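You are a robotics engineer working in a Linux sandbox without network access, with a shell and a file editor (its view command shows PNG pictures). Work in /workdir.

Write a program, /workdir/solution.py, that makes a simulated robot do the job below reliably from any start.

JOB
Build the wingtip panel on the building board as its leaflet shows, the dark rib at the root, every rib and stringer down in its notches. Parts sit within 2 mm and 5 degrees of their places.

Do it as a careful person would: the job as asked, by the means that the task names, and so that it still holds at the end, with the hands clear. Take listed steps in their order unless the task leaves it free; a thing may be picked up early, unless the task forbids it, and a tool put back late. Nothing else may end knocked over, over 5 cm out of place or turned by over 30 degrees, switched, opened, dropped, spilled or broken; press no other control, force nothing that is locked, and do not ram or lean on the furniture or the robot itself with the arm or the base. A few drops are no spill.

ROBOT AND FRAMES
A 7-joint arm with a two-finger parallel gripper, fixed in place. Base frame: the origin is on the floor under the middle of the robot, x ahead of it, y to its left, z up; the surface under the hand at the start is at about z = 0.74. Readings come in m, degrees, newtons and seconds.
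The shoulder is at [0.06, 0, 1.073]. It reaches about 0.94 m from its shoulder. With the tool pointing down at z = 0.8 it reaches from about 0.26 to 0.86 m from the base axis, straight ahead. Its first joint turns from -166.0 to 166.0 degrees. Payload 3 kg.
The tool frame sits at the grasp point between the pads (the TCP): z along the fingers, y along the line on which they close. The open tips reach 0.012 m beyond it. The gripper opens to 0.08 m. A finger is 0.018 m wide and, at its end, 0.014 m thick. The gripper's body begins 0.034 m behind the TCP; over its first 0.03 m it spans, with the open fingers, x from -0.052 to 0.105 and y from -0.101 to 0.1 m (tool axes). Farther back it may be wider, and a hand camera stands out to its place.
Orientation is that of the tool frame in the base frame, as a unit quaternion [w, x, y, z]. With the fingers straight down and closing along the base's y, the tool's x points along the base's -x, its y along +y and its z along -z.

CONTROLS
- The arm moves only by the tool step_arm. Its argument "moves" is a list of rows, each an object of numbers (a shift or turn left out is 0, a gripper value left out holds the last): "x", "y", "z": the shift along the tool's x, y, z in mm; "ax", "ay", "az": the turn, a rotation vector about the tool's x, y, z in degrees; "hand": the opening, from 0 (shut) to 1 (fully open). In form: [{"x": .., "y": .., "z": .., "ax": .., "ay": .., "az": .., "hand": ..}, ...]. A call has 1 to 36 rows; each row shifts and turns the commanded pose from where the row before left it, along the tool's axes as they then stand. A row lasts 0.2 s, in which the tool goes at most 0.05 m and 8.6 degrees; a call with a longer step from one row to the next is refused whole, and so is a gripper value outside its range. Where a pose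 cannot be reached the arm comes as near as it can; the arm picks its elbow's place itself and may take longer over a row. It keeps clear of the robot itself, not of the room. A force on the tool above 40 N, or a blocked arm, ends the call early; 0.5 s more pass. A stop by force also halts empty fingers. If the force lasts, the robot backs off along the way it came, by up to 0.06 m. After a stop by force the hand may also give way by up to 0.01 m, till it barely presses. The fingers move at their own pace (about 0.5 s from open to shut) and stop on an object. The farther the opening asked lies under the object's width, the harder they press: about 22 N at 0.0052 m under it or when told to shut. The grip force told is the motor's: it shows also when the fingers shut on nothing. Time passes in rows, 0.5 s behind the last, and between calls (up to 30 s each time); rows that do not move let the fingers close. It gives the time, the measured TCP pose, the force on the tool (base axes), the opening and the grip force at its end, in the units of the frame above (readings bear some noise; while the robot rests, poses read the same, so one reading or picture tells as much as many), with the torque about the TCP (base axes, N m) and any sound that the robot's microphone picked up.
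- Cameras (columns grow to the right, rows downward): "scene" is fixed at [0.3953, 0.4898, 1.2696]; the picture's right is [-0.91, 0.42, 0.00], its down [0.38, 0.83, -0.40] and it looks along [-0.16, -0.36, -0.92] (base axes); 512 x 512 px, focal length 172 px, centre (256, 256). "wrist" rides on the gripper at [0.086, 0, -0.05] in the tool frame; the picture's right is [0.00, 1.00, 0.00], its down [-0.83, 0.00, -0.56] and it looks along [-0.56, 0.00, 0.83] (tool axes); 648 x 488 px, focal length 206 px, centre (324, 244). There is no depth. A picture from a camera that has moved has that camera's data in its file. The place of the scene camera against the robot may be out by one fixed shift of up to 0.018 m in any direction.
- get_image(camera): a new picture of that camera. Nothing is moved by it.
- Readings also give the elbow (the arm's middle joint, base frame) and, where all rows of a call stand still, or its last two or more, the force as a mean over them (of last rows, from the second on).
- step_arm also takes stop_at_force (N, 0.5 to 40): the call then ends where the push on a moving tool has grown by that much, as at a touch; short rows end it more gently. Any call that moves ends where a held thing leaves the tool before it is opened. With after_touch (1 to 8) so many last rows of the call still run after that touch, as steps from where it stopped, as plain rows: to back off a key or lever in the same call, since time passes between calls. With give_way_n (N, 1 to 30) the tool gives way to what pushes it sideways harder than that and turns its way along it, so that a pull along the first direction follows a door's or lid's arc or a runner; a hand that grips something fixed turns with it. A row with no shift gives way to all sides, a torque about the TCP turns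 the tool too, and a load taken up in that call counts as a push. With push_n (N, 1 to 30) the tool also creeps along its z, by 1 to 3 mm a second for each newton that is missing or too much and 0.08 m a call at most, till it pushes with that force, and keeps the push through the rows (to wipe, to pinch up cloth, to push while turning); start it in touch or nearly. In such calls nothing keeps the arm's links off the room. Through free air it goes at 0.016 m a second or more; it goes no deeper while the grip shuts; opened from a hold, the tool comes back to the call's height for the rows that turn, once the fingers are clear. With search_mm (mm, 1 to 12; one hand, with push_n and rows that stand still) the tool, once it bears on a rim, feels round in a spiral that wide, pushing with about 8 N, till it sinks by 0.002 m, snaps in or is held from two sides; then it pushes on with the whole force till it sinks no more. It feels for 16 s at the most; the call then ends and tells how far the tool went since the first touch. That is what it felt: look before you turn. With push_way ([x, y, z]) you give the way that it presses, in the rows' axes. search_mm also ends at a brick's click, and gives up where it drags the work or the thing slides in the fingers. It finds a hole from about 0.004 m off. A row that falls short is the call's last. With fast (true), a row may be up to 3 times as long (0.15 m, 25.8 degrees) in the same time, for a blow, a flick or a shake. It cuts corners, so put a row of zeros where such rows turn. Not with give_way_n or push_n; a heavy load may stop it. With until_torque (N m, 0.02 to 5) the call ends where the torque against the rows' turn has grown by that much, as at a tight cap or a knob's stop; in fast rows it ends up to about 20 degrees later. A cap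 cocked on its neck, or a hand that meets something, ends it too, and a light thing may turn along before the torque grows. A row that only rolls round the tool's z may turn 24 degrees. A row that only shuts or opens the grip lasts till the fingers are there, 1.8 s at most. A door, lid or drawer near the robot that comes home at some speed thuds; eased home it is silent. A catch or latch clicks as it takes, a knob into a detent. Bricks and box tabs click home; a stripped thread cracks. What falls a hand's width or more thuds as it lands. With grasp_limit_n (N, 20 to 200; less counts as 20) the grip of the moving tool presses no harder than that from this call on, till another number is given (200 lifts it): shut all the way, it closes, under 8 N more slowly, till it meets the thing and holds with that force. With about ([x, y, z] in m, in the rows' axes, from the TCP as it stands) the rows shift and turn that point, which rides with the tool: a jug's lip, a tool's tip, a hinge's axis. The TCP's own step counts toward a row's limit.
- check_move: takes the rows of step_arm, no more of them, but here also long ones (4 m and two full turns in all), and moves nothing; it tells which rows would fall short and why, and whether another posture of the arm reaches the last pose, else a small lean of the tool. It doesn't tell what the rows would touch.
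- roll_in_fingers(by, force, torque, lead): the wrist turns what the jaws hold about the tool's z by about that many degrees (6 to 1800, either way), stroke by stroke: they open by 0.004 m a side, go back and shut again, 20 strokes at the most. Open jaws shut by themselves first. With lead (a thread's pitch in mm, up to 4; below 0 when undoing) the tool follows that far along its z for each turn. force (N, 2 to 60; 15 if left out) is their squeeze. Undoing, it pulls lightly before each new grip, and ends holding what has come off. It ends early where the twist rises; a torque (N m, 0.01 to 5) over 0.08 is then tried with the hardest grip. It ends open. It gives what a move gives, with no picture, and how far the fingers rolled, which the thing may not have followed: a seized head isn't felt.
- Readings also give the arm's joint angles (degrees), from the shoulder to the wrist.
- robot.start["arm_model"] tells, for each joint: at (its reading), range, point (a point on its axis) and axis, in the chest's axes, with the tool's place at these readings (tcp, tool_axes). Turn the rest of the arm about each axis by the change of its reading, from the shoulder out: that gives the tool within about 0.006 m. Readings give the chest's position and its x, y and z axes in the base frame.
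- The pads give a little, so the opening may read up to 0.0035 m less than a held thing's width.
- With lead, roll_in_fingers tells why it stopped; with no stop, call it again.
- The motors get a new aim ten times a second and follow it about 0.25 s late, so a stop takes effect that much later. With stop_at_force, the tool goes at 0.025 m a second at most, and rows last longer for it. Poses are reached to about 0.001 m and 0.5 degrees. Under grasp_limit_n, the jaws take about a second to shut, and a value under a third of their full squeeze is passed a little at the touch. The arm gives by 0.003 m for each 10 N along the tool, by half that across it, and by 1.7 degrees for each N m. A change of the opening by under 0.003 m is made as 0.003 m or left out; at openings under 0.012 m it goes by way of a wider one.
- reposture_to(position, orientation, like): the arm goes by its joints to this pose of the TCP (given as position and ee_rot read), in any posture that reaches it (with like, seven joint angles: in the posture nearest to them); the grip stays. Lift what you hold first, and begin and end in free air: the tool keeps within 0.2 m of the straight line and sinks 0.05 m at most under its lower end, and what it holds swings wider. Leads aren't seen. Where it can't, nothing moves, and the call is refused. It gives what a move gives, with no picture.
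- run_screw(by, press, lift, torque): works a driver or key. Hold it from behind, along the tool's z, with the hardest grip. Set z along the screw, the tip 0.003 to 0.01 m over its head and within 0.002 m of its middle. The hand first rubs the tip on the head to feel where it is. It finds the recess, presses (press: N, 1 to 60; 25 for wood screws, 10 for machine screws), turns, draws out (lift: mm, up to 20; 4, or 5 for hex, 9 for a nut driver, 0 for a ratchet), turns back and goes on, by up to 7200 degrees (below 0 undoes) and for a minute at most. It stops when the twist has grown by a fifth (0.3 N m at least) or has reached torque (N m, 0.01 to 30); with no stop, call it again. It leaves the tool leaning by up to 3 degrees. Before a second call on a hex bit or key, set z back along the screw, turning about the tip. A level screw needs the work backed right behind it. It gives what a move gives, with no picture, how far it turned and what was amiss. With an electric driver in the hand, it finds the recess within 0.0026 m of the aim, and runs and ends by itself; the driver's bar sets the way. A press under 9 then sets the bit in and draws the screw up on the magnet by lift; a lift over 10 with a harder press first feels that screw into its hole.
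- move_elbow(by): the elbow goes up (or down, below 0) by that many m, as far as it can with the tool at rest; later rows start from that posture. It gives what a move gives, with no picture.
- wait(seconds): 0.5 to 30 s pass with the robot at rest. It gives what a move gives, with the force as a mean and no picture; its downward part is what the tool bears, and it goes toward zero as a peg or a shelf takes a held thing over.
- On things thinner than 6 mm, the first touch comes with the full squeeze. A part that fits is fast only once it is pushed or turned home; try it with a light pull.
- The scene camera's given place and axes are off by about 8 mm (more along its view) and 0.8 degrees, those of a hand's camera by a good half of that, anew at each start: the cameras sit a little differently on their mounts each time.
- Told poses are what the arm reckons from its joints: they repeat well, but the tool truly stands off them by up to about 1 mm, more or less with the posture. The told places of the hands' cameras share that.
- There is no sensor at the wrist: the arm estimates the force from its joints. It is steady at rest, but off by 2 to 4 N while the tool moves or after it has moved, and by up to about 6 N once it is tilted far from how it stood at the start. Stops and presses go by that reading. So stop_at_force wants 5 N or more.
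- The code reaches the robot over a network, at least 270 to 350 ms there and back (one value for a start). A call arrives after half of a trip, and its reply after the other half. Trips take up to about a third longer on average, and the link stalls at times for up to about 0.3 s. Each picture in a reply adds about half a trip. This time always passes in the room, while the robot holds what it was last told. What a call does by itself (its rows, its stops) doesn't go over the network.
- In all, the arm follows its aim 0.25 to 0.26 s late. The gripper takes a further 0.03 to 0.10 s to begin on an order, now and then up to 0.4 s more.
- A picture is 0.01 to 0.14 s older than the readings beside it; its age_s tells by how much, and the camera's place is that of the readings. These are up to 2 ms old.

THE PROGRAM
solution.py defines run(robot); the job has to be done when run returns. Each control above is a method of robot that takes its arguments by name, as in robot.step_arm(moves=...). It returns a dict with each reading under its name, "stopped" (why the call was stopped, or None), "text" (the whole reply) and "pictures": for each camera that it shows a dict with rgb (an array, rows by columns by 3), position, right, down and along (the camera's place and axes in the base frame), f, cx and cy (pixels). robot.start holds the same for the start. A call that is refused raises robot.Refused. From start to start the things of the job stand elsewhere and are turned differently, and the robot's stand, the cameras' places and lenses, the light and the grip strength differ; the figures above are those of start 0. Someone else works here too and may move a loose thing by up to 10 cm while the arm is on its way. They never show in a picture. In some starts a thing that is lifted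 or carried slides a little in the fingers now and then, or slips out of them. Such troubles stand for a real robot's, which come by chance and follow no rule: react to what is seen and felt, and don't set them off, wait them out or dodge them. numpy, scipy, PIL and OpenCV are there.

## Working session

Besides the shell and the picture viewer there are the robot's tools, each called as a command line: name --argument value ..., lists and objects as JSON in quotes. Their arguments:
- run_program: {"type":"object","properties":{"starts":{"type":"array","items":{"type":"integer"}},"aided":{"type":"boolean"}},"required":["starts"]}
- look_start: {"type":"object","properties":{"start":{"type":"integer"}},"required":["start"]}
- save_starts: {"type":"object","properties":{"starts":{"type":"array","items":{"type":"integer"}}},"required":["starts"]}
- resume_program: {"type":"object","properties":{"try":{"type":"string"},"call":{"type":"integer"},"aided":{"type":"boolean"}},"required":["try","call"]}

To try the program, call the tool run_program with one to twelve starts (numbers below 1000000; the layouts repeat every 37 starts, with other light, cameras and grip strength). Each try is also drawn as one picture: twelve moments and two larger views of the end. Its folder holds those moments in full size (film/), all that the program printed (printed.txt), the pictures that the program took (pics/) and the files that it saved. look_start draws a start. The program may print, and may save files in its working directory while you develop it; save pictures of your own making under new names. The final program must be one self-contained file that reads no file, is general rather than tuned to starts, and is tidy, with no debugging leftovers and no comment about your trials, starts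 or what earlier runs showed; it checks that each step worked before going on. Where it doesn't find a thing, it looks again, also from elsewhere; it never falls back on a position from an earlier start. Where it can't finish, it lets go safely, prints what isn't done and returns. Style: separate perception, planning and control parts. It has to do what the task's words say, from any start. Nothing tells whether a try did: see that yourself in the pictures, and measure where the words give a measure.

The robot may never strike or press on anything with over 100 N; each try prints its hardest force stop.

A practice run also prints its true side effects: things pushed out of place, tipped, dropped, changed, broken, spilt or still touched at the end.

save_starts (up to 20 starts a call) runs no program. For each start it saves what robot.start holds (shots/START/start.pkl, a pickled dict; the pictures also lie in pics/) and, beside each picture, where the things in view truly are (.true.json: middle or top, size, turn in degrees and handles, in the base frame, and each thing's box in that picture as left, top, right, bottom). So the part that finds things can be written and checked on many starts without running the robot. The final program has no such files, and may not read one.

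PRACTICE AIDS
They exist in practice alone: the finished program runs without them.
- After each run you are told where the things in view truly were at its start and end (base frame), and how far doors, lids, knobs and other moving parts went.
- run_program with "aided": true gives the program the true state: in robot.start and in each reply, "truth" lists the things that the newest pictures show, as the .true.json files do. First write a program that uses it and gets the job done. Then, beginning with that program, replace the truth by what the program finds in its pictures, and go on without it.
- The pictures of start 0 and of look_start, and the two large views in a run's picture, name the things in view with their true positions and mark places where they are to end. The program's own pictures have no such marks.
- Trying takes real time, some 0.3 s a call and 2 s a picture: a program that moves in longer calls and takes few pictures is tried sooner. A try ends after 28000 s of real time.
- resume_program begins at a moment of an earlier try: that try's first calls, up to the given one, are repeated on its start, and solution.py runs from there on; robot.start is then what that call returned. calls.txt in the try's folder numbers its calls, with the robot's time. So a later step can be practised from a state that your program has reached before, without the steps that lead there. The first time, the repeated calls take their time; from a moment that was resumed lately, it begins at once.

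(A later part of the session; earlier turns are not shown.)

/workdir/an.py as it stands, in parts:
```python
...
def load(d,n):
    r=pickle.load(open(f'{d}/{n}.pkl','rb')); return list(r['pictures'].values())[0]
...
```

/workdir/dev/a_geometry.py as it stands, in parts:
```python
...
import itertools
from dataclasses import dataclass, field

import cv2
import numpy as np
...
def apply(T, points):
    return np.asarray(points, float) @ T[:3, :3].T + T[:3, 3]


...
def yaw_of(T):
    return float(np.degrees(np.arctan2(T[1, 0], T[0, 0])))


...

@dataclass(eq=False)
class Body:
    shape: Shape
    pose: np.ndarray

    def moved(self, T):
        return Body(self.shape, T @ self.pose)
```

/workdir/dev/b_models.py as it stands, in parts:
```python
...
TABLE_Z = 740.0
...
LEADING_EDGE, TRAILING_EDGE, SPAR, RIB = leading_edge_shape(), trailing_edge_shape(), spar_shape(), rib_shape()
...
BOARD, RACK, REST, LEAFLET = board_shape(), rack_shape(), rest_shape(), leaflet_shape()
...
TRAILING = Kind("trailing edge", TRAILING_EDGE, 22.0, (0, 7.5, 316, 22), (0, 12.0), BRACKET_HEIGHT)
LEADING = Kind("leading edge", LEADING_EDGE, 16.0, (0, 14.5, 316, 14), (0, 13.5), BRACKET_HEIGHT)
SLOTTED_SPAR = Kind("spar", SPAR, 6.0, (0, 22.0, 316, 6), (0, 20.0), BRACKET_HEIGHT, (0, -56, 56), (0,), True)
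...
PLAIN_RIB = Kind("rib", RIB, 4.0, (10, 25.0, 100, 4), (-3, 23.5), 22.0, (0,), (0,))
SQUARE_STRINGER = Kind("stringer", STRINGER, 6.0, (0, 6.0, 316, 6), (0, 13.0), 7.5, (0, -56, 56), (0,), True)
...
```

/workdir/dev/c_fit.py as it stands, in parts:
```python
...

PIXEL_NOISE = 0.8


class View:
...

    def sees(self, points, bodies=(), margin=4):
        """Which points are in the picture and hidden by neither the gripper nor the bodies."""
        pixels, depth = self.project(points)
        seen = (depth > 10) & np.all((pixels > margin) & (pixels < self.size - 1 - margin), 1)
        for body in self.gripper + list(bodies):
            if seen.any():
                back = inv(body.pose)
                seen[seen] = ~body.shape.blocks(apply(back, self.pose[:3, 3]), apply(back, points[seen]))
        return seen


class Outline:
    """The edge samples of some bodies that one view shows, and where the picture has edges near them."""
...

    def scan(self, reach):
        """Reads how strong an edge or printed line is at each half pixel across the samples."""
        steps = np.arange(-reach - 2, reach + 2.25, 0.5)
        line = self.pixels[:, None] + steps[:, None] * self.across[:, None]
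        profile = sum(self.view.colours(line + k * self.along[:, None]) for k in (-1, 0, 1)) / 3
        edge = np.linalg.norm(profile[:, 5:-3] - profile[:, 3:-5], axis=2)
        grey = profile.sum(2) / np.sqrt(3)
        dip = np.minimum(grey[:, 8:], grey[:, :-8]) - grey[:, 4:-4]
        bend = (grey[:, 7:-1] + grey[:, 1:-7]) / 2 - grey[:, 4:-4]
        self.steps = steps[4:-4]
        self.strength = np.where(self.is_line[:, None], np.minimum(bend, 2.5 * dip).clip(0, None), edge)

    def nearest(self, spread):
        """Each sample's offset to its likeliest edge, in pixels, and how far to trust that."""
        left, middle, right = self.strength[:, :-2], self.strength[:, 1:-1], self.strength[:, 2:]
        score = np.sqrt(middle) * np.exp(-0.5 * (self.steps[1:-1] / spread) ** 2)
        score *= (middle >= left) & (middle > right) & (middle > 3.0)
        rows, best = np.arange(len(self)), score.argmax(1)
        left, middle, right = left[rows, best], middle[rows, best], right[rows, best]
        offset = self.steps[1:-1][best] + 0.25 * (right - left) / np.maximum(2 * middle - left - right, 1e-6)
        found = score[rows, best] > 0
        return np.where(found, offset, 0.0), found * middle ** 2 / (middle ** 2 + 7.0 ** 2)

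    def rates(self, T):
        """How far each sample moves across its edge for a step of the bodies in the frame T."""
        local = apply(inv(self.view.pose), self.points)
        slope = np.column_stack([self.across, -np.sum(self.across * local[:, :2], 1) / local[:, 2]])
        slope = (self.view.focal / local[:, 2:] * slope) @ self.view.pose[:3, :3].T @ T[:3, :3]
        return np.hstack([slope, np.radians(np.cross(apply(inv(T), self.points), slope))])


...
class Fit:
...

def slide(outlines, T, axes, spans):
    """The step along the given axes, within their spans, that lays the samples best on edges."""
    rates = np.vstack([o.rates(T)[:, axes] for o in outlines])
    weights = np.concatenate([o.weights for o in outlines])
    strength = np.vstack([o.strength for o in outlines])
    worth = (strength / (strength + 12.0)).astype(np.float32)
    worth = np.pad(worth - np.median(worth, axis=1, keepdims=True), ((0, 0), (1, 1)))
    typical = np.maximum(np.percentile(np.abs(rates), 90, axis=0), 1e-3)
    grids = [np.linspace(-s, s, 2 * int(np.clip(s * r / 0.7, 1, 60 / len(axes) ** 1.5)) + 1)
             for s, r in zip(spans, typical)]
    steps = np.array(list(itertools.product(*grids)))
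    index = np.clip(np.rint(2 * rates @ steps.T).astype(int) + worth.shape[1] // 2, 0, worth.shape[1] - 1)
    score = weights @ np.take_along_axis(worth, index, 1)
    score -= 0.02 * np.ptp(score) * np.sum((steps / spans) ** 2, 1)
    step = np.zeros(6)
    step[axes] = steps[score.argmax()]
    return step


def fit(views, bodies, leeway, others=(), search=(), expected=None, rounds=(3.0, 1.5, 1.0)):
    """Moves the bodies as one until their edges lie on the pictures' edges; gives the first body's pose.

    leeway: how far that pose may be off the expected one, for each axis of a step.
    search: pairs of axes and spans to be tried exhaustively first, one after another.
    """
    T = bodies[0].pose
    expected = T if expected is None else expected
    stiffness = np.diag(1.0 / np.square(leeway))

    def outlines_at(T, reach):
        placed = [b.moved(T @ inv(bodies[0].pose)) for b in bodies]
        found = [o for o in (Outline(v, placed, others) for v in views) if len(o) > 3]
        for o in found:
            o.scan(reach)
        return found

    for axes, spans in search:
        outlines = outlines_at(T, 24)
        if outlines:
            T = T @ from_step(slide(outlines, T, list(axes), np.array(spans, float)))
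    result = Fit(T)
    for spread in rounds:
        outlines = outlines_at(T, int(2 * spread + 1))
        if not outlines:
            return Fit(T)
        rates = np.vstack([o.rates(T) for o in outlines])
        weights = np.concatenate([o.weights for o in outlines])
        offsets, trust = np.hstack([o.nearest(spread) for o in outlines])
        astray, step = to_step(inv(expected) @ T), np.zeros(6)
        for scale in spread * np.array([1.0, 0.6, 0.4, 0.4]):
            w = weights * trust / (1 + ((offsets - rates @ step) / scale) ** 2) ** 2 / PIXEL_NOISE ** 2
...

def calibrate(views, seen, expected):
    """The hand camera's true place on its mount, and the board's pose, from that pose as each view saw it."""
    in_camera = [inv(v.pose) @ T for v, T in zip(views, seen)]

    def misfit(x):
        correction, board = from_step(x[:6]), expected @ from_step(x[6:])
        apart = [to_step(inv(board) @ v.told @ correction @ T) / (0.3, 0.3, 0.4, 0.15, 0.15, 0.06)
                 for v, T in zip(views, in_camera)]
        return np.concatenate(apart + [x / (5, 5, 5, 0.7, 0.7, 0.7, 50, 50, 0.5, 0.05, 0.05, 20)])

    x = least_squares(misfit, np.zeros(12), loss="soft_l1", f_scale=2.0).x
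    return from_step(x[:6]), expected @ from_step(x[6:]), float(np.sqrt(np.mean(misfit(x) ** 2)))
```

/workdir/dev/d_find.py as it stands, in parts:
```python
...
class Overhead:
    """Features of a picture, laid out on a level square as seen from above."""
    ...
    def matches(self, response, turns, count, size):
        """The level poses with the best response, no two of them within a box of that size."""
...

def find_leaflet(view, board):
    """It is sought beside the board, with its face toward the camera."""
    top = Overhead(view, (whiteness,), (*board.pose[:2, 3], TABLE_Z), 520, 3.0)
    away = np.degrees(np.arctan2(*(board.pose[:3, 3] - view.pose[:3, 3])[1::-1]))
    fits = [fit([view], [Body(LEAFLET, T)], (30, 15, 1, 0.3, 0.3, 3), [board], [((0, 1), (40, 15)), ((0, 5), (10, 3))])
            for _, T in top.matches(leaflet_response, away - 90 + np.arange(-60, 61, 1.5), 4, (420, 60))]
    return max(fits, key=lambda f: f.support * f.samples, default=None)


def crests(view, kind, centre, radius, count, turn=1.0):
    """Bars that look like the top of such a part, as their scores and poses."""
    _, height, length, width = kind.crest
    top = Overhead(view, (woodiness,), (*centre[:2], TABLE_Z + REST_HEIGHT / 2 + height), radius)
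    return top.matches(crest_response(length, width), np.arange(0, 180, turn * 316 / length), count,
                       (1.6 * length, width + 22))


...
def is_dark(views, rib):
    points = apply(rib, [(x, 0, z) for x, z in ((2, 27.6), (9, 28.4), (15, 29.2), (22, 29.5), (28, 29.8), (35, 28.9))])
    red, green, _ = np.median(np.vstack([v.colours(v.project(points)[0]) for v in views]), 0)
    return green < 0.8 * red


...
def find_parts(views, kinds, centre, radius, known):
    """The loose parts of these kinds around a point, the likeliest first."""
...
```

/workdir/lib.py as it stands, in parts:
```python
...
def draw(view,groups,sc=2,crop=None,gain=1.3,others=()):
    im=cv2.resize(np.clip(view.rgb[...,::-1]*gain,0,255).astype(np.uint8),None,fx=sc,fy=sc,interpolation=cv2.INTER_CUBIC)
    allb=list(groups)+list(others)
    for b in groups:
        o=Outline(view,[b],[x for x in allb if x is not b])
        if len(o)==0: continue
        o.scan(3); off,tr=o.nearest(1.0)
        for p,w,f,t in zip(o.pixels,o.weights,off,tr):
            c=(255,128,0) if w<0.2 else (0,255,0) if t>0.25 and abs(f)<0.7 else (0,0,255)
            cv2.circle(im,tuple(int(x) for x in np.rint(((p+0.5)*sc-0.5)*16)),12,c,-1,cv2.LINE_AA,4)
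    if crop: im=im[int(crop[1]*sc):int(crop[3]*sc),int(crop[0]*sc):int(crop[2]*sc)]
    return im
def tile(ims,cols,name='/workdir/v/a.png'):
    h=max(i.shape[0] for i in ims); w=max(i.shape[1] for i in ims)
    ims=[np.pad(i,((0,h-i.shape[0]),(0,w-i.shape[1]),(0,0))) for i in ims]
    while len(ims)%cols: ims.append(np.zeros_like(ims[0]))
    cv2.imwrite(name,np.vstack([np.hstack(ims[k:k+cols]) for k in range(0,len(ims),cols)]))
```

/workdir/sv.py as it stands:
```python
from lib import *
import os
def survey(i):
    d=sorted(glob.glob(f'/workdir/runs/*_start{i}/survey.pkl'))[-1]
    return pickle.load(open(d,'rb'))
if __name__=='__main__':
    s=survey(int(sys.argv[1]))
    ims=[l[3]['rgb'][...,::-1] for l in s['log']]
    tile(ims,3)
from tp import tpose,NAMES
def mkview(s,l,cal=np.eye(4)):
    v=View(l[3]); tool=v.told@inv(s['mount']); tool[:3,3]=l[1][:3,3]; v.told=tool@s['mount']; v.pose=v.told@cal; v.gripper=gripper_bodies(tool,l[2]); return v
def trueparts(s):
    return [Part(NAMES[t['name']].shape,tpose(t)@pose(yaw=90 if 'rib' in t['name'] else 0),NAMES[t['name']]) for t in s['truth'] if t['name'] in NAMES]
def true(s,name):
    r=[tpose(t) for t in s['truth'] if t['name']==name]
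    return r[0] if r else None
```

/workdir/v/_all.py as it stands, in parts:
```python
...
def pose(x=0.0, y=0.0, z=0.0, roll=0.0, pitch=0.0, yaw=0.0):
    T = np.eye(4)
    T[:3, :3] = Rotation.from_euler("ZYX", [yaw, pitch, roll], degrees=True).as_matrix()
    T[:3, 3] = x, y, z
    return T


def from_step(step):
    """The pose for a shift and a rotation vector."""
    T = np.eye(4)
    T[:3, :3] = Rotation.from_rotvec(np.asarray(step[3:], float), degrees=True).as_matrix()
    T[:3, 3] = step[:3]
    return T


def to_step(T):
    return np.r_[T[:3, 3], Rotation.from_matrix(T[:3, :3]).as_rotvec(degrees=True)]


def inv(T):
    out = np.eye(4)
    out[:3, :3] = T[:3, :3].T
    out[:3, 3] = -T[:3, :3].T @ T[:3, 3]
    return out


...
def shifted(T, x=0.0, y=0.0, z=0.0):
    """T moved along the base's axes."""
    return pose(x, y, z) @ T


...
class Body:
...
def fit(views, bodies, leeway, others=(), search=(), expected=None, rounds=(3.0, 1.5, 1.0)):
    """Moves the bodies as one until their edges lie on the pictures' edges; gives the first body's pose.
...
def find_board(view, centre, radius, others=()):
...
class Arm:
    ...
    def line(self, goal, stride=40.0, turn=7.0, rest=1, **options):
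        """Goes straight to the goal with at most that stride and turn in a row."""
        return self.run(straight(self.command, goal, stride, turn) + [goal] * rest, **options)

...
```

```bash
cd /workdir && python3 - <<'E'
s=open('dev/d_find.py').read()
a=s.index('def find_leaflet'); b=s.index('def crests')
s=s[:a]+'''def find_leaflet(views, board):
    """It is sought beside the board, with its face toward the robot."""
    facing = np.degrees(np.arctan2(board.pose[1, 3], board.pose[0, 3])) - 90 + np.arange(-60, 61, 1.5)
    tops = [Overhead(view, (whiteness,), (*board.pose[:2, 3], TABLE_Z), 520, 3.0) for view in views]
    fits = [fit(views, [Body(LEAFLET, T)], (30, 15, 1, 0.3, 0.3, 3), [board], [((0, 1), (40, 15)), ((0, 5), (10, 3))])
            for top in tops for _, T in top.matches(leaflet_response, facing, 3, (420, 60))]
    return max(fits, key=lambda f: f.support, default=None)


'''+s[b:]
open('dev/d_find.py','w').write(s)
E
cat > t9.py <<'E'
from sv import *
import sv
for i in map(int,sys.argv[1:]) if sys.argv[1:] else range(13):
    DEBUG=len(sys.argv)>1; globals()['find_parts'].__globals__['DEBUG']=DEBUG
    s=survey(i); cal,B=pickle.load(open(f'v/cal{i}.pkl','rb')); Bt=true(s,'building board')@pose(y=1,z=16)
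    vs=[mkview(s,s['log'][k],cal) for k in range(len(s['log']))]
    f=find_leaflet(vs[1:3],Body(BOARD,Bt)); L=true(s,'leaflet')
    print(i,f' leaf {to_step(inv(L@pose(y=-96.5))@f.pose)[[0,1,2,5]] if L is not None else f.pose[:3,3]} {f.support:.2f} {f.samples:.0f}')
    tp=trueparts(s)
    for tag,kinds in (('strip rest',{TRAILING:1,LEADING:1,SLOTTED_SPAR:1,SQUARE_STRINGER:2}),('rib holder',{PLAIN_RIB:6})):
        ks=[k for k,l in enumerate(s['log']) if l[0]==tag]
        if not ks: print('   no',tag); continue
        t0=time.time(); views=[vs[k] for k in ks]
        found=find_parts(views,kinds,true(s,tag)[:3,3],330 if tag[0]=='s' else 220,[Body(BOARD,Bt)])
        out=f'   {time.time()-t0:.1f}s n{len(found)}'
        for p in found:
            q=min(tp,key=lambda q:np.linalg.norm(q.pose[:3,3]-p.pose[:3,3])); e=to_step(inv(q.pose)@p.pose)
            if p.kind.symmetric and abs(e[5])>90: e=to_step(inv(q.pose@pose(yaw=180))@p.pose)
            name=('dark rib' if is_dark(views,p.pose) else 'rib') if p.shape is RIB else p.kind.name
            bad=name!=q.kind.name or np.abs(e[:3]).max()>3 or np.abs(e[3:]).max()>2
            out+=f' | {name[:4]} {p.seen.support:.2f}'+(f' BAD {q.kind.name} {e.round(1)}' if bad else '')
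        print(out)
E
python3 t9.py
```

```text
0  leaf [-3.1  -2.78  3.71  0.16] 0.76 373
   5.0s n5 | trai 0.88 BAD trailing edge [-2.8  1.7 -0.4 -3.2 -0.3  0.2] | lead 0.81 | spar 0.74 | stri 0.91 BAD stringer [ 4.6  2.1 -1.4 -0.7 -0.2  0.3] | stri 0.89 BAD stringer [15.5  2.2 -1.2 -0.1 -0.2  0.3]
   0.9s n3 | rib 0.76 BAD rib [ -7.8  -0.2 -18.6   0.7   0.5   0.5] | dark 0.71 BAD dark rib [ -5.5   2.8 -20.   -1.6  -0.9   0. ] | rib 0.58 BAD rib [-11.9   5.5 -15.1   0.2  -0.8   0.8]
1  leaf [ 3.19  3.88 -0.4   0.3 ] 0.89 345
   5.1s n5 | trai 0.88 | spar 0.85 | stri 0.92 | lead 0.77 BAD leading edge [3.3 1.6 0.7 1.9 0.2 0.6] | stri 0.93
   1.0s n2 | rib 0.76 BAD rib [ -3.1  -0.9  13.6  -9.   -1.5 179.5] | rib 0.65 BAD rib [-20.9  -0.6   4.4  -2.1  -2.8  -0.8]
2  leaf [ 5.79  2.74 -0.24 -0.14] 0.89 389
   4.9s n5 | lead 0.92 | spar 0.81 BAD stringer [  0.7   0.1 -17.2   2.1   0.1   0.2] | trai 0.91 | stri 0.87 BAD stringer [10.1 -0.9 -1.2 -0.4 -0.1  0.2] | stri 0.51 BAD spar [ 3.7 -5.4 19.6  0.   0.7  1.4]
   1.0s n6 | dark 0.87 | rib 0.72 BAD rib [-12.4  -0.5  -2.3   1.7  -1.    0.3] | rib 0.78 BAD rib [-5.8 -1.5  0.3 -0.1 -1.3 -0.2] | rib 0.73 BAD rib [-5.3 -0.9 -0.8  0.4 -1.1 -0.1] | rib 0.59 BAD rib [-15.7  -1.4   2.2   3.1   1.6 178.2] | rib 0.55 BAD rib [  -0.9    0.5   -2.7    0.1    1.6 -174.3]
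3  leaf [-6.42  2.21 -0.12  0.41] 0.87 327
   4.8s n5 | spar 0.92 | lead 0.86 | stri 0.94 | trai 0.89 | stri 0.94
   0.9s n5 | rib 0.88 BAD rib [ 1.8 -0.8 -9.2  0.7 -0.9  0.8] | dark 0.84 BAD dark rib [ 0.4  1.3 -7.1 -0.8  0.   0.7] | rib 0.78 BAD rib [-7.7  0.4 -8.   0.9 -1.9  0.9] | rib 0.53 BAD rib [  -1.8    5.3  -15.1    2.9    0.3 -174.9] | rib 0.52 BAD rib [-11.2   2.2  -6.9   0.1   0.5   5.7]
4  leaf [-4.69  2.13  0.94  0.97] 0.82 340
   5.0s n5 | trai 0.90 BAD trailing edge [-1.1  1.4  0.2 -2.4 -0.2  0.6] | spar 0.79 | lead 0.79 BAD leading edge [ 3.2  2.6 -0.9  1.8  0.4  0.8] | stri 0.92 | stri 0.94
   1.0s n2 | rib 0.57 BAD rib [ -9.9   5.8 -17.   -0.2   0.3   0.4] | dark 0.54 BAD dark rib [-27.2   4.5 -25.3  -0.4  -0.9   0.8]
5  leaf [ 3.87  2.55 -0.08 -0.46] 0.87 387
   4.7s n5 | lead 0.83 | trai 0.88 BAD trailing edge [-2.   0.7 -1.1 -2.4 -0.2 -0.1] | spar 0.84 | stri 0.92 BAD stringer [ 4.7  1.1 -1.7  0.7 -0.1 -0.1] | stri 0.87 BAD stringer [11.3  1.  -2.  -0.6 -0.1 -0.1]
   0.9s n5 | rib 0.65 BAD rib [-12.9   4.5 -15.2  -0.5   0.6  -0.1] | dark 0.66 BAD dark rib [-16.2   2.5 -17.4  -0.4   0.2  -0.1] | rib 0.66 BAD rib [ -29.     1.2  -14.6    1.4    0.2 -179.8] | rib 0.54 BAD rib [-23.6   3.8 -12.7   0.6  -0.4   5.2] | rib 0.55 BAD rib [  0.7  -3.2 -10.    1.7   1.4 178.3]
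6  leaf [ 1.1   2.7  -0.97  0.41] 0.86 376
   5.0s n5 | lead 0.82 BAD leading edge [-1.9  2.2 -3.1  1.2 -0.3  0.4] | trai 0.84 BAD trailing edge [-3.5  1.2 -2.1 -2.7 -0.3  0.4] | spar 0.77 BAD spar [14.1 -0.1 -3.7  0.2  0.2  0.4] | stri 0.89 BAD stringer [21.7  0.7 -2.5  0.4 -0.2  0.5] | stri 0.87 BAD stringer [15.4  1.  -2.8 -0.2 -0.2  0.4]
   1.0s n4 | dark 0.79 BAD dark rib [  1.1   1.4 -10.8  -1.2   0.2   0.7] | rib 0.78 BAD rib [ -9.2  -1.  -10.5  -0.6  -1.9   0.6] | rib 0.69 BAD rib [ -5.3  -3.9 -17.1  -0.9  -0.7   0.5] | rib 0.63 BAD rib [-12.3   3.6 -11.5  -0.    0.    1.4]
7  leaf [-7.12  2.55 -0.57 -0.1 ] 0.85 388
   4.8s n5 | lead 0.91 | trai 0.90 BAD trailing edge [-0.9  0.9  1.1 -2.1 -0.   0.4] | spar 0.87 | stri 0.90 BAD stringer [ 5.5  1.4  1.5  0.5 -0.1  0.4] | stri 0.88 BAD stringer [14.   0.8  1.1 -0.4 -0.1  0.4]
   1.0s n4 | rib 0.87 | rib 0.76 BAD rib [-8.9 -0.1 -6.8  0.  -1.2  0.4] | dark 0.70 BAD dark rib [-8.9  2.  -5.4  0.5  0.1  0.8] | rib 0.63 BAD rib [-12.    2.2  -5.7   0.4   1.2   1.4]
8  leaf [ 2.55  2.14 -0.63  0.13] 0.83 385
   5.1s n5 | spar 0.94 | lead 0.84 BAD leading edge [55.1  0.8 -0.6  0.5 -0.1 -0.2] | trai 0.79 BAD trailing edge [55.   0.8 -0.2 -1.5 -0.  -0.1] | stri 0.88 BAD stringer [17.9  1.5 -0.3  1.   0.  -0.1] | stri 0.84 BAD stringer [27.2  0.4 -0.6 -0.7 -0.  -0.1]
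   1.0s n5 | rib 0.91 BAD rib [ -1.   -0.5   4.2  -8.5   0.1 179.2] | rib 0.66 BAD rib [ 44.2  -0.7   2.5  -0.5   0.5 179.5] | dark 0.64 BAD dark rib [  -0.3    2.1   -5.8   -1.7    3.9 -178.5] | rib 0.52 BAD rib [   7.     1.3   -1.9    0.8    0.1 -171.4] | rib 0.51 BAD rib [  21.2    4.4   -6.7   -1.5    0.4 -174.6]
9  leaf [-6.47  2.51 -0.4   0.34] 0.91 394
   5.0s n5 | spar 0.92 | lead 0.90 | trai 0.91 | stri 0.92 | stri 0.87 BAD stringer [11.7  1.5 -0.9 -0.6 -0.1  0.5]
   1.0s n4 | rib 0.87 BAD rib [-0.3 -0.4 -7.8  0.6  0.   0.7] | rib 0.89 BAD rib [-1.   0.8 -5.  -0.  -0.7  0.6] | dark 0.85 BAD dark rib [-1.3  2.1 -5.9 -0.5  0.1  0.7] | rib 0.56 BAD rib [  38.     4.    -5.2    1.4   -0.1 -179. ]
10  leaf [-6.06  3.58 -0.19 -0.09] 0.85 365
   5.0s n5 | spar 0.86 | stri 0.92 BAD stringer [ 1.7  0.6  3.2 -1.7 -0.1  0.6] | trai 0.86 BAD trailing edge [-0.1 -0.9  2.6 -2.1  0.   0.7] | lead 0.77 BAD leading edge [ 3.2 -0.4  1.9  1.9  0.3  0.7] | stri 0.89 BAD stringer [-3.9  0.7  3.  -0.  -0.3  0.6]
   1.1s n4 | dark 0.91 | rib 0.62 BAD rib [-7.1  0.9 -1.7  0.9 -1.3  0.6] | rib 0.62 BAD rib [-15.7  -0.2  -0.7   0.2  -3.    0.3] | rib 0.53 BAD rib [-31.6   0.1  -4.1  -0.2  -4.6   0. ]
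11  leaf [6.44 5.08 0.25 0.25] 0.87 323
   4.9s n5 | lead 0.84 BAD leading edge [ 0.9 -2.3  3.7  1.1 -0.1 -0.2] | spar 0.83 BAD spar [ 2.3  0.2  5.8 -1.2 -0.  -0.3] | trai 0.81 BAD trailing edge [-0.7 -1.1  4.2  0.3 -0.1 -0.2] | stri 0.87 BAD stringer [ 4.6  0.3  5.7  0.7 -0.3 -0.2] | stri 0.86 BAD stringer [ 9.1 -1.2  5.  -0.5 -0.3 -0.3]
   1.0s n4 | rib 0.82 BAD rib [-11.    1.4   8.4  -1.   -2.   -0.5] | rib 0.86 BAD rib [-0.7  0.7  8.3  0.6 -0.4 -0.3] | rib 0.56 BAD rib [-17.9   0.1   1.3   1.6  -1.6   0.7] | dark 0.54 BAD dark rib [  24.1   -0.1    4.2    2.     1.3 -179.5]
12  leaf [ 3.35  4.63 -0.51  0.17] 0.86 340
   5.0s n5 | lead 0.88 | spar 0.84 | trai 0.86 BAD trailing edge [ 0.3 -0.5  2.4 -2.1 -0.1  0. ] | stri 0.91 BAD stringer [-5.1  1.   2.9 -0.2 -0.2  0.1] | stri 0.89
   0.9s n4 | rib 0.81 BAD rib [  6.5  -0.3  -1.5  -3.7   0.8 179.7] | rib 0.83 | dark 0.58 BAD dark rib [-17.7   1.1  -5.6   0.6   0.2   0.8] | rib 0.54 BAD rib [12.2  0.6  1.2  0.2  0.9 -0.5]
```

```bash
cd /workdir && python3 - <<'E'
s=open('dev/c_fit.py').read()
s=s.replace('''    def sees(self''','''    @cached_property
    def edge_maps(self):
        """For eight directions across, how much each pixel looks like an edge; then the same for a dark line."""
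        def change(image, dx, dy):
            return cv2.Sobel(image, -1, dx, dy, scale=1 / 8 if dx + dy == 1 else 1 / 4)

        gx, gy, grey = change(self.rgb, 1, 0), change(self.rgb, 0, 1), self.rgb.mean(2)
        products = [np.einsum("ijk,ijk->ij", a, b) for a, b in ((gx, gx), (gx, gy), (gy, gy))]
        bends = [change(grey, *order) for order in ((2, 0), (1, 1), (0, 2))]
        edges, lines = ([float(c * c) * xx + float(2 * c * s) * xy + float(s * s) * yy for c, s in DIRECTIONS]
                        for xx, xy, yy in (products, bends))
        edges = np.sqrt(np.clip(edges, 0, None))
        strength = np.vstack([edges - 0.5 * np.roll(edges, 4, 0), 2 * (lines - np.abs(np.roll(lines, 4, 0)))]).clip(0, None)
        maps = np.array([worth - cv2.blur(worth, (15, 15)) for worth in strength / (strength + 12.0)])
        maps[:, [0, -1]] = maps[:, :, [0, -1]] = 0
        return maps

    def sees(self''')
s=s.replace('''PIXEL_NOISE = 0.8
''','''PIXEL_NOISE = 0.8
DIRECTIONS = [(np.cos(turn), np.sin(turn)) for turn in np.arange(8) * np.pi / 8]
''')
a=s.index('def slide'); b=s.index('def fit(')
s=s[:a]+'''def slide(outlines, T, axes, spans):
    """The step along the given axes, within their spans, that lays the samples best on edges."""
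    speeds = np.percentile(np.abs(np.vstack([o.rates(T)[:, axes] for o in outlines])), 99, axis=0)
    grids = [np.linspace(-span, span, 2 * int(np.clip(span * speed / 0.9, 1, 40)) + 1) for span, speed in zip(spans, speeds)]
    steps = np.zeros((np.prod([len(g) for g in grids]), 6))
    steps[:, axes] = list(itertools.product(*grids))
    score = sum(o.merits(T, steps) for o in outlines)
    return steps[np.argmax(score - 0.01 * np.ptp(score) * np.sum((steps[:, axes] / spans) ** 2, 1))]


'''+s[b:]
s=s.replace('''

@dataclass
class Fit:''','''
    def merits(self, T, steps):
        """How well the samples would lie on edges after each step of the bodies in the frame T."""
        view, own = self.view, apply(inv(T), self.points)
        motions = np.concatenate([np.tile(np.eye(3), (len(self), 1, 1)), np.radians(np.cross(np.eye(3), own[:, None]))], 1)
        to_camera = inv(view.pose) @ T
        motions = (motions @ to_camera[:3, :3].T).astype(np.float32)
        x, y, z = (place[:, None] + motion @ steps.T.astype(np.float32)
                   for place, motion in zip(apply(to_camera, own).T.astype(np.float32), np.moveaxis(motions, 2, 0)))
        column, row = (np.clip(view.focal * a / z + float(middle + 0.5), 0, int(size) - 1).astype(np.int32)
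                       for a, middle, size in zip((x, y), view.centre, view.size))
        layer = np.abs(self.across @ np.transpose(DIRECTIONS)).argmax(1) + len(DIRECTIONS) * self.is_line
        return self.weights @ view.edge_maps[layer[:, None], row, column]


@dataclass
class Fit:''')
s=s.replace('''    def outlines_at(T, reach):
        placed = [b.moved(T @ inv(bodies[0].pose)) for b in bodies]
        found = [o for o in (Outline(v, placed, others) for v in views) if len(o) > 3]
        for o in found:
            o.scan(reach)
        return found
''','''    def outlines_at(T):
        placed = [b.moved(T @ inv(bodies[0].pose)) for b in bodies]
        return [o for o in (Outline(v, placed, others) for v in views) if len(o) > 3]
''').replace('outlines_at(T, 24)','outlines_at(T)').replace('outlines_at(T, int(2 * spread + 1))','outlines_at(T)')
s=s.replace('''    def scan(self, reach):
        """Reads how strong an edge or printed line is at each half pixel across the samples."""''','''    def _scan(self, reach):
        """Offsets across the samples, half a pixel apart, and how strong an edge or printed line is at each."""''')
s=s.replace('''        self.steps = steps[4:-4]
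        self.strength = np.where(self.is_line[:, None], np.minimum(bend, 2.5 * dip).clip(0, None), edge)
''','''        return steps[4:-4], np.where(self.is_line[:, None], np.minimum(bend, 2.5 * dip).clip(0, None), edge)
''')
s=s.replace('''        left, middle, right = self.strength[:, :-2], self.strength[:, 1:-1], self.strength[:, 2:]
''','''        steps, strength = self._scan(int(2 * spread + 1))
        left, middle, right = strength[:, :-2], strength[:, 1:-1], strength[:, 2:]
''').replace('self.steps[1:-1]','steps[1:-1]')
open('dev/c_fit.py','w').write(s)
s=open('dev/a_geometry.py').read()
s=s.replace('from dataclasses import dataclass, field\n','from dataclasses import dataclass, field\nfrom functools import cached_property\n')
open('dev/a_geometry.py','w').write(s)
s=open('lib.py').read().replace('o.scan(3); ','')
open('lib.py','w').write(s)
E
cat > t7.py <<'E'
from sv import *
for i in range(13):
    s=survey(i); t0=time.time()
    Bt=true(s,'building board')@pose(y=1,z=16)
    B=find_board(mkview(s,s['log'][1]),Bt[:3,3]+[50,-80,0],450).pose; B=pose(*B[:2,3],756,yaw=yaw_of(B))
    ls=[l for l in s['log'] if l[0]=='board']; views=[mkview(s,l) for l in ls]; t1=time.time()
    fs=[fit([v],[Body(BOARD,B)],[20,20,10,1,1,2],search=[((0,1),(25,25)),((2,5),(12,2)),((0,1),(8,8)),((2,5),(6,1))]) for v in views]
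    cal,Bf,rms=calibrate(views,[f.pose for f in fs],B)
    print(i,'board err',Bf[:3,3]-Bt[:3,3],'cal',to_step(cal),round(rms,2),np.array([f.support for f in fs]),round(time.time()-t1,1))
    pickle.dump((cal,Bf),open(f'v/cal{i}.pkl','wb'))
E
python3 t7.py
```

```text
0 board err [-1.1   0.02 -0.02] cal [1.71 2.68 0.25 0.09 0.1  0.25] 0.34 [0.86 0.9  0.9  0.87] 2.2
1 board err [-0.2   0.49  0.01] cal [-1.88 -2.33 -0.67  0.27 -0.31 -0.07] 0.31 [0.85 0.92 0.91 0.86] 1.9
2 board err [-0.67  0.61  0.02] cal [ 4.27  0.38  2.59  0.14 -0.18 -0.17] 0.27 [0.89 0.95 0.93 0.93] 1.7
3 board err [-0.09 -0.05 -0.  ] cal [-3.58 -2.25 -1.78  0.74  0.12  0.33] 0.33 [0.89 0.94 0.93 0.91] 1.9
4 board err [ 0.74  0.8  -0.04] cal [ 0.04  6.15 -0.4  -0.01  0.04 -0.46] 4.01 [0.87 0.93 0.52 0.5 ] 1.6
5 board err [ 0.29 -0.07 -0.  ] cal [ 0.83 -2.09 -1.96  0.4   0.13 -0.1 ] 0.27 [0.9  0.93 0.93 0.92] 1.8
6 board err [ 0.57 -0.25  0.03] cal [-1.99  2.39  6.11  0.25  0.34 -0.44] 1.81 [0.88 0.73 0.92 0.91] 2.0
7 board err [ 0.93 -0.49  0.03] cal [-5.21 -2.65  2.36  0.33  0.03 -0.2 ] 2.67 [0.88 0.54 0.92 0.9 ] 1.6
8 board err [-0.55 -0.39  0.03] cal [-1.48  2.86  6.21  0.22 -0.07  0.18] 3.75 [0.92 0.57 0.57 0.91] 1.6
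9 board err [-0.41  0.47 -0.  ] cal [-3.07 -3.3  -2.57 -0.38  0.2   0.24] 0.29 [0.9  0.93 0.93 0.91] 1.6
10 board err [-0.11 -0.08  0.02] cal [ 1.92 -1.09  1.4   0.49 -0.05 -0.07] 0.23 [0.84 0.92 0.9  0.86] 1.5
11 board err [0.34 1.43 0.  ] cal [ 0.56 -1.48 -0.89  0.53  0.16 -0.16] 0.37 [0.88 0.93 0.92 0.89] 1.8
12 board err [ 0.4  -0.48 -0.03] cal [-2.04 -6.4  -8.9   0.15 -0.44 -0.19] 0.47 [0.87 0.91 0.9  0.88] 1.7
```

```bash
cd /workdir && python3 - <<'E'
s=open('dev/c_fit.py').read()
a=s.index('def calibrate')
s=s[:a]+'''def calibrate(views, expected):
    """The hand camera's true place on its mount, the board's pose, and the misfit, from views of the board."""
    def misfit(x):
        correction, board = from_step(x[:6]), expected @ from_step(x[6:])
        apart = [to_step(inv(board) @ told @ correction @ T) / (0.3, 0.3, 0.4, 0.15, 0.15, 0.06) for told, T in sights]
        return np.concatenate(apart + [x / (5, 5, 5, 0.7, 0.7, 0.7, 50, 50, 0.5, 0.05, 0.05, 20)])

    x = np.zeros(12)
    for heights, reach in (((-9, -3, 3, 9), 25), ((0,), 6)):
        board, search = expected @ from_step(x[6:]), [((0, 1), (reach, reach)), ((1, 5), (4, 2))]
        fits = [max((fit([view], [Body(BOARD, shifted(board, z=z))], (20, 20, 10, 1, 1, 2), (), search)
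                     for z in heights), key=lambda f: f.support) for view in views]
        best = max(f.support for f in fits)
        sights = [(v.told, inv(v.pose) @ f.pose) for v, f in zip(views, fits) if f.support > 0.85 * best]
        x = least_squares(misfit, x, loss="soft_l1", f_scale=2.0).x
        for view in views:
            view.pose = view.told @ from_step(x[:6])
    error = np.sqrt(np.mean(misfit(x) ** 2)) if len(sights) > 2 and best > 0.7 else np.inf
    return from_step(x[:6]), expected @ from_step(x[6:]), error
'''
open('dev/c_fit.py','w').write(s)
E
cat > t7.py <<'E'
from sv import *
for i in range(13):
    s=survey(i); t0=time.time()
    Bt=true(s,'building board')@pose(y=1,z=16)
    B=find_board(mkview(s,s['log'][1]),Bt[:3,3]+[50,-80,0],450).pose; B=pose(*B[:2,3],756,yaw=yaw_of(B))
    ls=[l for l in s['log'] if l[0]=='board']; views=[mkview(s,l) for l in ls]; t1=time.time()
    cal,Bf,rms=calibrate(views,B)
    print(i,'board err',Bf[:3,3]-Bt[:3,3],'cal',to_step(cal),round(rms,2),round(time.time()-t1,1))
    pickle.dump((cal,Bf),open(f'v/cal{i}.pkl','wb'))
E
python3 t7.py; python3 t9.py | cut -c1-330
```

```text
0 board err [-1.1   0.02 -0.02] cal [1.7  2.68 0.25 0.09 0.1  0.25] 0.34 5.0
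1 board err [-0.2   0.49  0.01] cal [-1.88 -2.32 -0.67  0.27 -0.31 -0.07] 0.31 4.9
2 board err [-0.67  0.61  0.02] cal [ 4.27  0.38  2.59  0.14 -0.18 -0.17] 0.27 5.2
3 board err [-0.09 -0.05 -0.  ] cal [-3.58 -2.24 -1.77  0.74  0.12  0.33] 0.33 5.3
4 board err [ 0.27  0.61 -0.05] cal [ 0.2   6.8  -2.75 -0.02 -0.22 -0.06] 0.44 4.9
5 board err [ 0.29 -0.07 -0.  ] cal [ 0.83 -2.09 -1.96  0.4   0.13 -0.1 ] 0.27 5.2
6 board err [0.32 0.25 0.03] cal [-1.8   2.82  6.39  0.26  0.12 -0.08] 0.37 5.2
7 board err [ 0.22 -0.24  0.04] cal [-5.42 -2.27  3.06  0.33  0.04  0.16] 0.42 5.0
8 board err [-0.92 -0.59  0.04] cal [-1.16  1.96  8.23  0.06 -0.14  0.12] 0.47 5.0
9 board err [-0.41  0.47 -0.  ] cal [-3.07 -3.31 -2.58 -0.39  0.2   0.24] 0.29 5.1
10 board err [-0.11 -0.08  0.02] cal [ 1.93 -1.07  1.41  0.49 -0.05 -0.07] 0.23 4.8
11 board err [0.34 1.43 0.  ] cal [ 0.56 -1.47 -0.89  0.53  0.16 -0.16] 0.37 4.7
12 board err [ 0.4  -0.48 -0.03] cal [-2.02 -6.4  -8.9   0.15 -0.44 -0.19] 0.47 4.6
0  leaf [ 3.36  2.11 -0.79  0.02] 0.82 349
   3.7s n5 | trai 0.92 BAD trailing edge [-0.9  0.   0.8 -3.1 -0.   0.1] | lead 0.84 | spar 0.76 | stri 0.93 | stri 0.92
   0.7s n4 | rib 0.89 BAD rib [-1.7 -1.1 11.6  0.3  0.1  0.3] | rib 0.83 | rib 0.80 | dark 0.61 BAD dark rib [-24.   -0.   -3.3   1.5  -0.6   1.4]
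1  leaf [ 3.57  4.25 -0.8   0.4 ] 0.88 345
   3.8s n5 | lead 0.88 | spar 0.85 | trai 0.87 BAD trailing edge [ 1.  -0.3  1.6 -2.6 -0.1  0.6] | stri 0.92 | stri 0.92
   0.7s n5 | rib 0.87 BAD rib [ 5.5  0.2  8.2  1.2  1.1 -0. ] | rib 0.88 | rib 0.70 BAD rib [-0.5 -4.4 13.5  1.6  0.7  0.2] | dark 0.62 BAD dark rib [-18.    1.4  -7.5   0.7  -0.3   0.4] | rib 0.53 BAD rib [-20.1   3.6  -9.7   1.8   1.6   2.5]
2  leaf [ 4.22  3.34 -0.13 -0.11] 0.89 394
   3.8s n5 | spar 0.81 BAD stringer [ -0.3   1.3 -16.1   2.2   0.    0.2] | trai 0.94 | stri 0.86 BAD leading edge [13.4  4.2  4.8  1.2  0.  -0.5] | stri 0.88 | lead 0.61 BAD spar [ -1.3  -3.   10.6   5.4   1.  179.7]
   0.7s n6 | rib 0.89 | rib 0.91 | dark 0.90 | rib 0.71 BAD rib [-1.6 -1.6  2.   0.   4.2  3.4] | rib 0.65 BAD rib [  26.6    0.9   -2.9   -1.1    2.9 -179.7] | rib 0.68 BAD rib [  1.1  -2.   -7.3  -6.3   3.5 179. ]
3  leaf [-0.82  1.82  1.06  0.92] 0.85 329
   3.7s n5 | spar 0.93 | trai 0.93 | lead 0.92 | stri 0.94 | stri 0.92
   0.7s n5 | rib 0.91 | rib 0.91 | rib 0.87 | dark 0.89 | rib 0.56 BAD rib [ 0.5 -1.8  0.9 -1.1  0.2  3.7]
4  leaf [-0.16  1.95  1.6   0.87] 0.81 335
   3.7s n5 | trai 0.94 BAD trailing edge [-0.3  0.1  0.  -2.6 -0.2  0.3] | lead 0.87 | spar 0.84 | stri 0.93 | stri 0.95
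   0.7s n4 | rib 0.75 BAD rib [ 32.   -0.3  11.3  -0.5  -0.9 179.6] | rib 0.71 BAD rib [-4.7 -0.8 -8.   0.4  0.7 -0.5] | dark 0.62 BAD dark rib [  22.2    0.4    3.4    1.3    2.2 -179.4] | rib 0.53
5  leaf [ 5.21  3.47  0.03 -0.42] 0.87 381
   3.9s n5 | lead 0.94 | trai 0.92 | spar 0.90 | stri 0.91 | stri 0.90
   0.7s n4 | rib 0.89 | rib 0.81 BAD rib [  2.9   0.3  -0.8  -4.6  -1.2 179.8] | rib 0.80 BAD rib [-2.8  0.5 10.7 -0.6  0.2 -0.7] | dark 0.65 BAD dark rib [-17.4   0.1  -3.9   0.6  -0.6   0. ]
6  leaf [ 2.78  3.78 -0.51  0.07] 0.89 372
   3.5s n5 | lead 0.91 | trai 0.89 | spar 0.76 BAD stringer [  1.4   1.7 -14.3   4.6  -0.1   0.1] | stri 0.90 | stri 0.83 BAD spar [-2.6  0.2 17.6 -0.6 -0.1  0.1]
   0.7s n5 | rib 0.87 | dark 0.89 | rib 0.88 | rib 0.57 BAD rib [  37.8    1.4   -1.2   -0.1   -0.1 -179.1] | rib 0.51 BAD rib [-0.7 -0.6 -1.6 -0.9 -0.   3. ]
7  leaf [-6.31  2.35 -0.09 -0.25] 0.87 378
   3.5s n5 | lead 0.92 | spar 0.91 | trai 0.90 BAD trailing edge [-0.6 -0.   1.  -2.2 -0.   0.3] | stri 0.92 | stri 0.90
   0.7s n4 | rib 0.90 | dark 0.87 | rib 0.90 | rib 0.54 BAD rib [-0.9 -3.1  1.7 -0.5 -0.1  3. ]
8  leaf [ 2.7   3.04 -1.36  0.16] 0.90 384
   3.5s n5 | spar 0.95 | lead 0.84 BAD leading edge [55.   0.6  0.   0.7  0.1  0.1] | trai 0.80 BAD trailing edge [55.1  0.6  0.4 -1.3  0.1  0.1] | stri 0.93 | stri 0.90
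   0.7s n5 | rib 0.96 | dark 0.68 BAD dark rib [  19.7    2.6   -9.3   -2.8    2.1 -178.8] | rib 0.61 BAD rib [ 23.   -1.4  -0.6  -3.3   2.1 178.8] | rib 0.53 BAD rib [-0.4 -1.5  0.5 -0.6 -0.7  2.6] | rib 0.51 BAD rib [   0.1    1.6   -4.8    0.3   -1.  -174.5]
9  leaf [ 2.12  2.98 -0.33  0.28] 0.87 402
   3.6s n5 | lead 0.94 | spar 0.93 | trai 0.93 | stri 0.92 | stri 0.91
   0.7s n6 | rib 0.93 | rib 0.94 | dark 0.90 | rib 0.55 BAD rib [-0.4 -0.5 -1.  -0.2 -0.5  3. ] | rib 0.53 BAD rib [-0.5  0.7 -1.6  0.1 -0.5  4.7] | rib 0.50 BAD rib [  -3.     3.8   -7.4    3.2    1.6 -172.2]
10  leaf [-6.28  2.87 -0.22 -0.07] 0.85 368
   3.7s n5 | spar 0.90 | lead 0.86 BAD leading edge [-0.6  0.2  0.3  2.   0.2  0.8] | trai 0.91 BAD trailing edge [-0.5 -0.7  1.  -2.8  0.   0.7] | stri 0.93 | stri 0.92
   0.7s n5 | dark 0.91 | rib 0.83 | rib 0.78 | rib 0.60 BAD rib [ -1.3  -0.8  -7.8  -5.9  -0.1 179.8] | rib 0.52 BAD rib [-0.2 -2.7 -0.7 -0.9 -0.7  2.9]
11  leaf [4.88 4.49 0.19 0.31] 0.86 325
   3.6s n5 | lead 0.89 | spar 0.76 BAD stringer [  2.7   2.9 -12.6   5.7  -0.1  -0.1] | trai 0.86 | stri 0.88 | stri 0.83 BAD spar [ 78.3 264.   -2.8  -0.5  -0.2 -88. ]
   0.8s n4 | rib 0.90 | rib 0.91 | dark 0.91 | rib 0.91
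12  leaf [ 2.73  3.27  0.41 -0.21] 0.74 344
   4.0s n5 | spar 0.89 | lead 0.89 | trai 0.89 BAD trailing edge [-0.3 -1.   1.4 -2.5 -0.1 -0. ] | stri 0.93 | stri 0.90
   0.7s n3 | rib 0.87 BAD rib [-7.4 -0.6  6.7 -0.1 -1.3 -0.3] | dark 0.87 | rib 0.87
```

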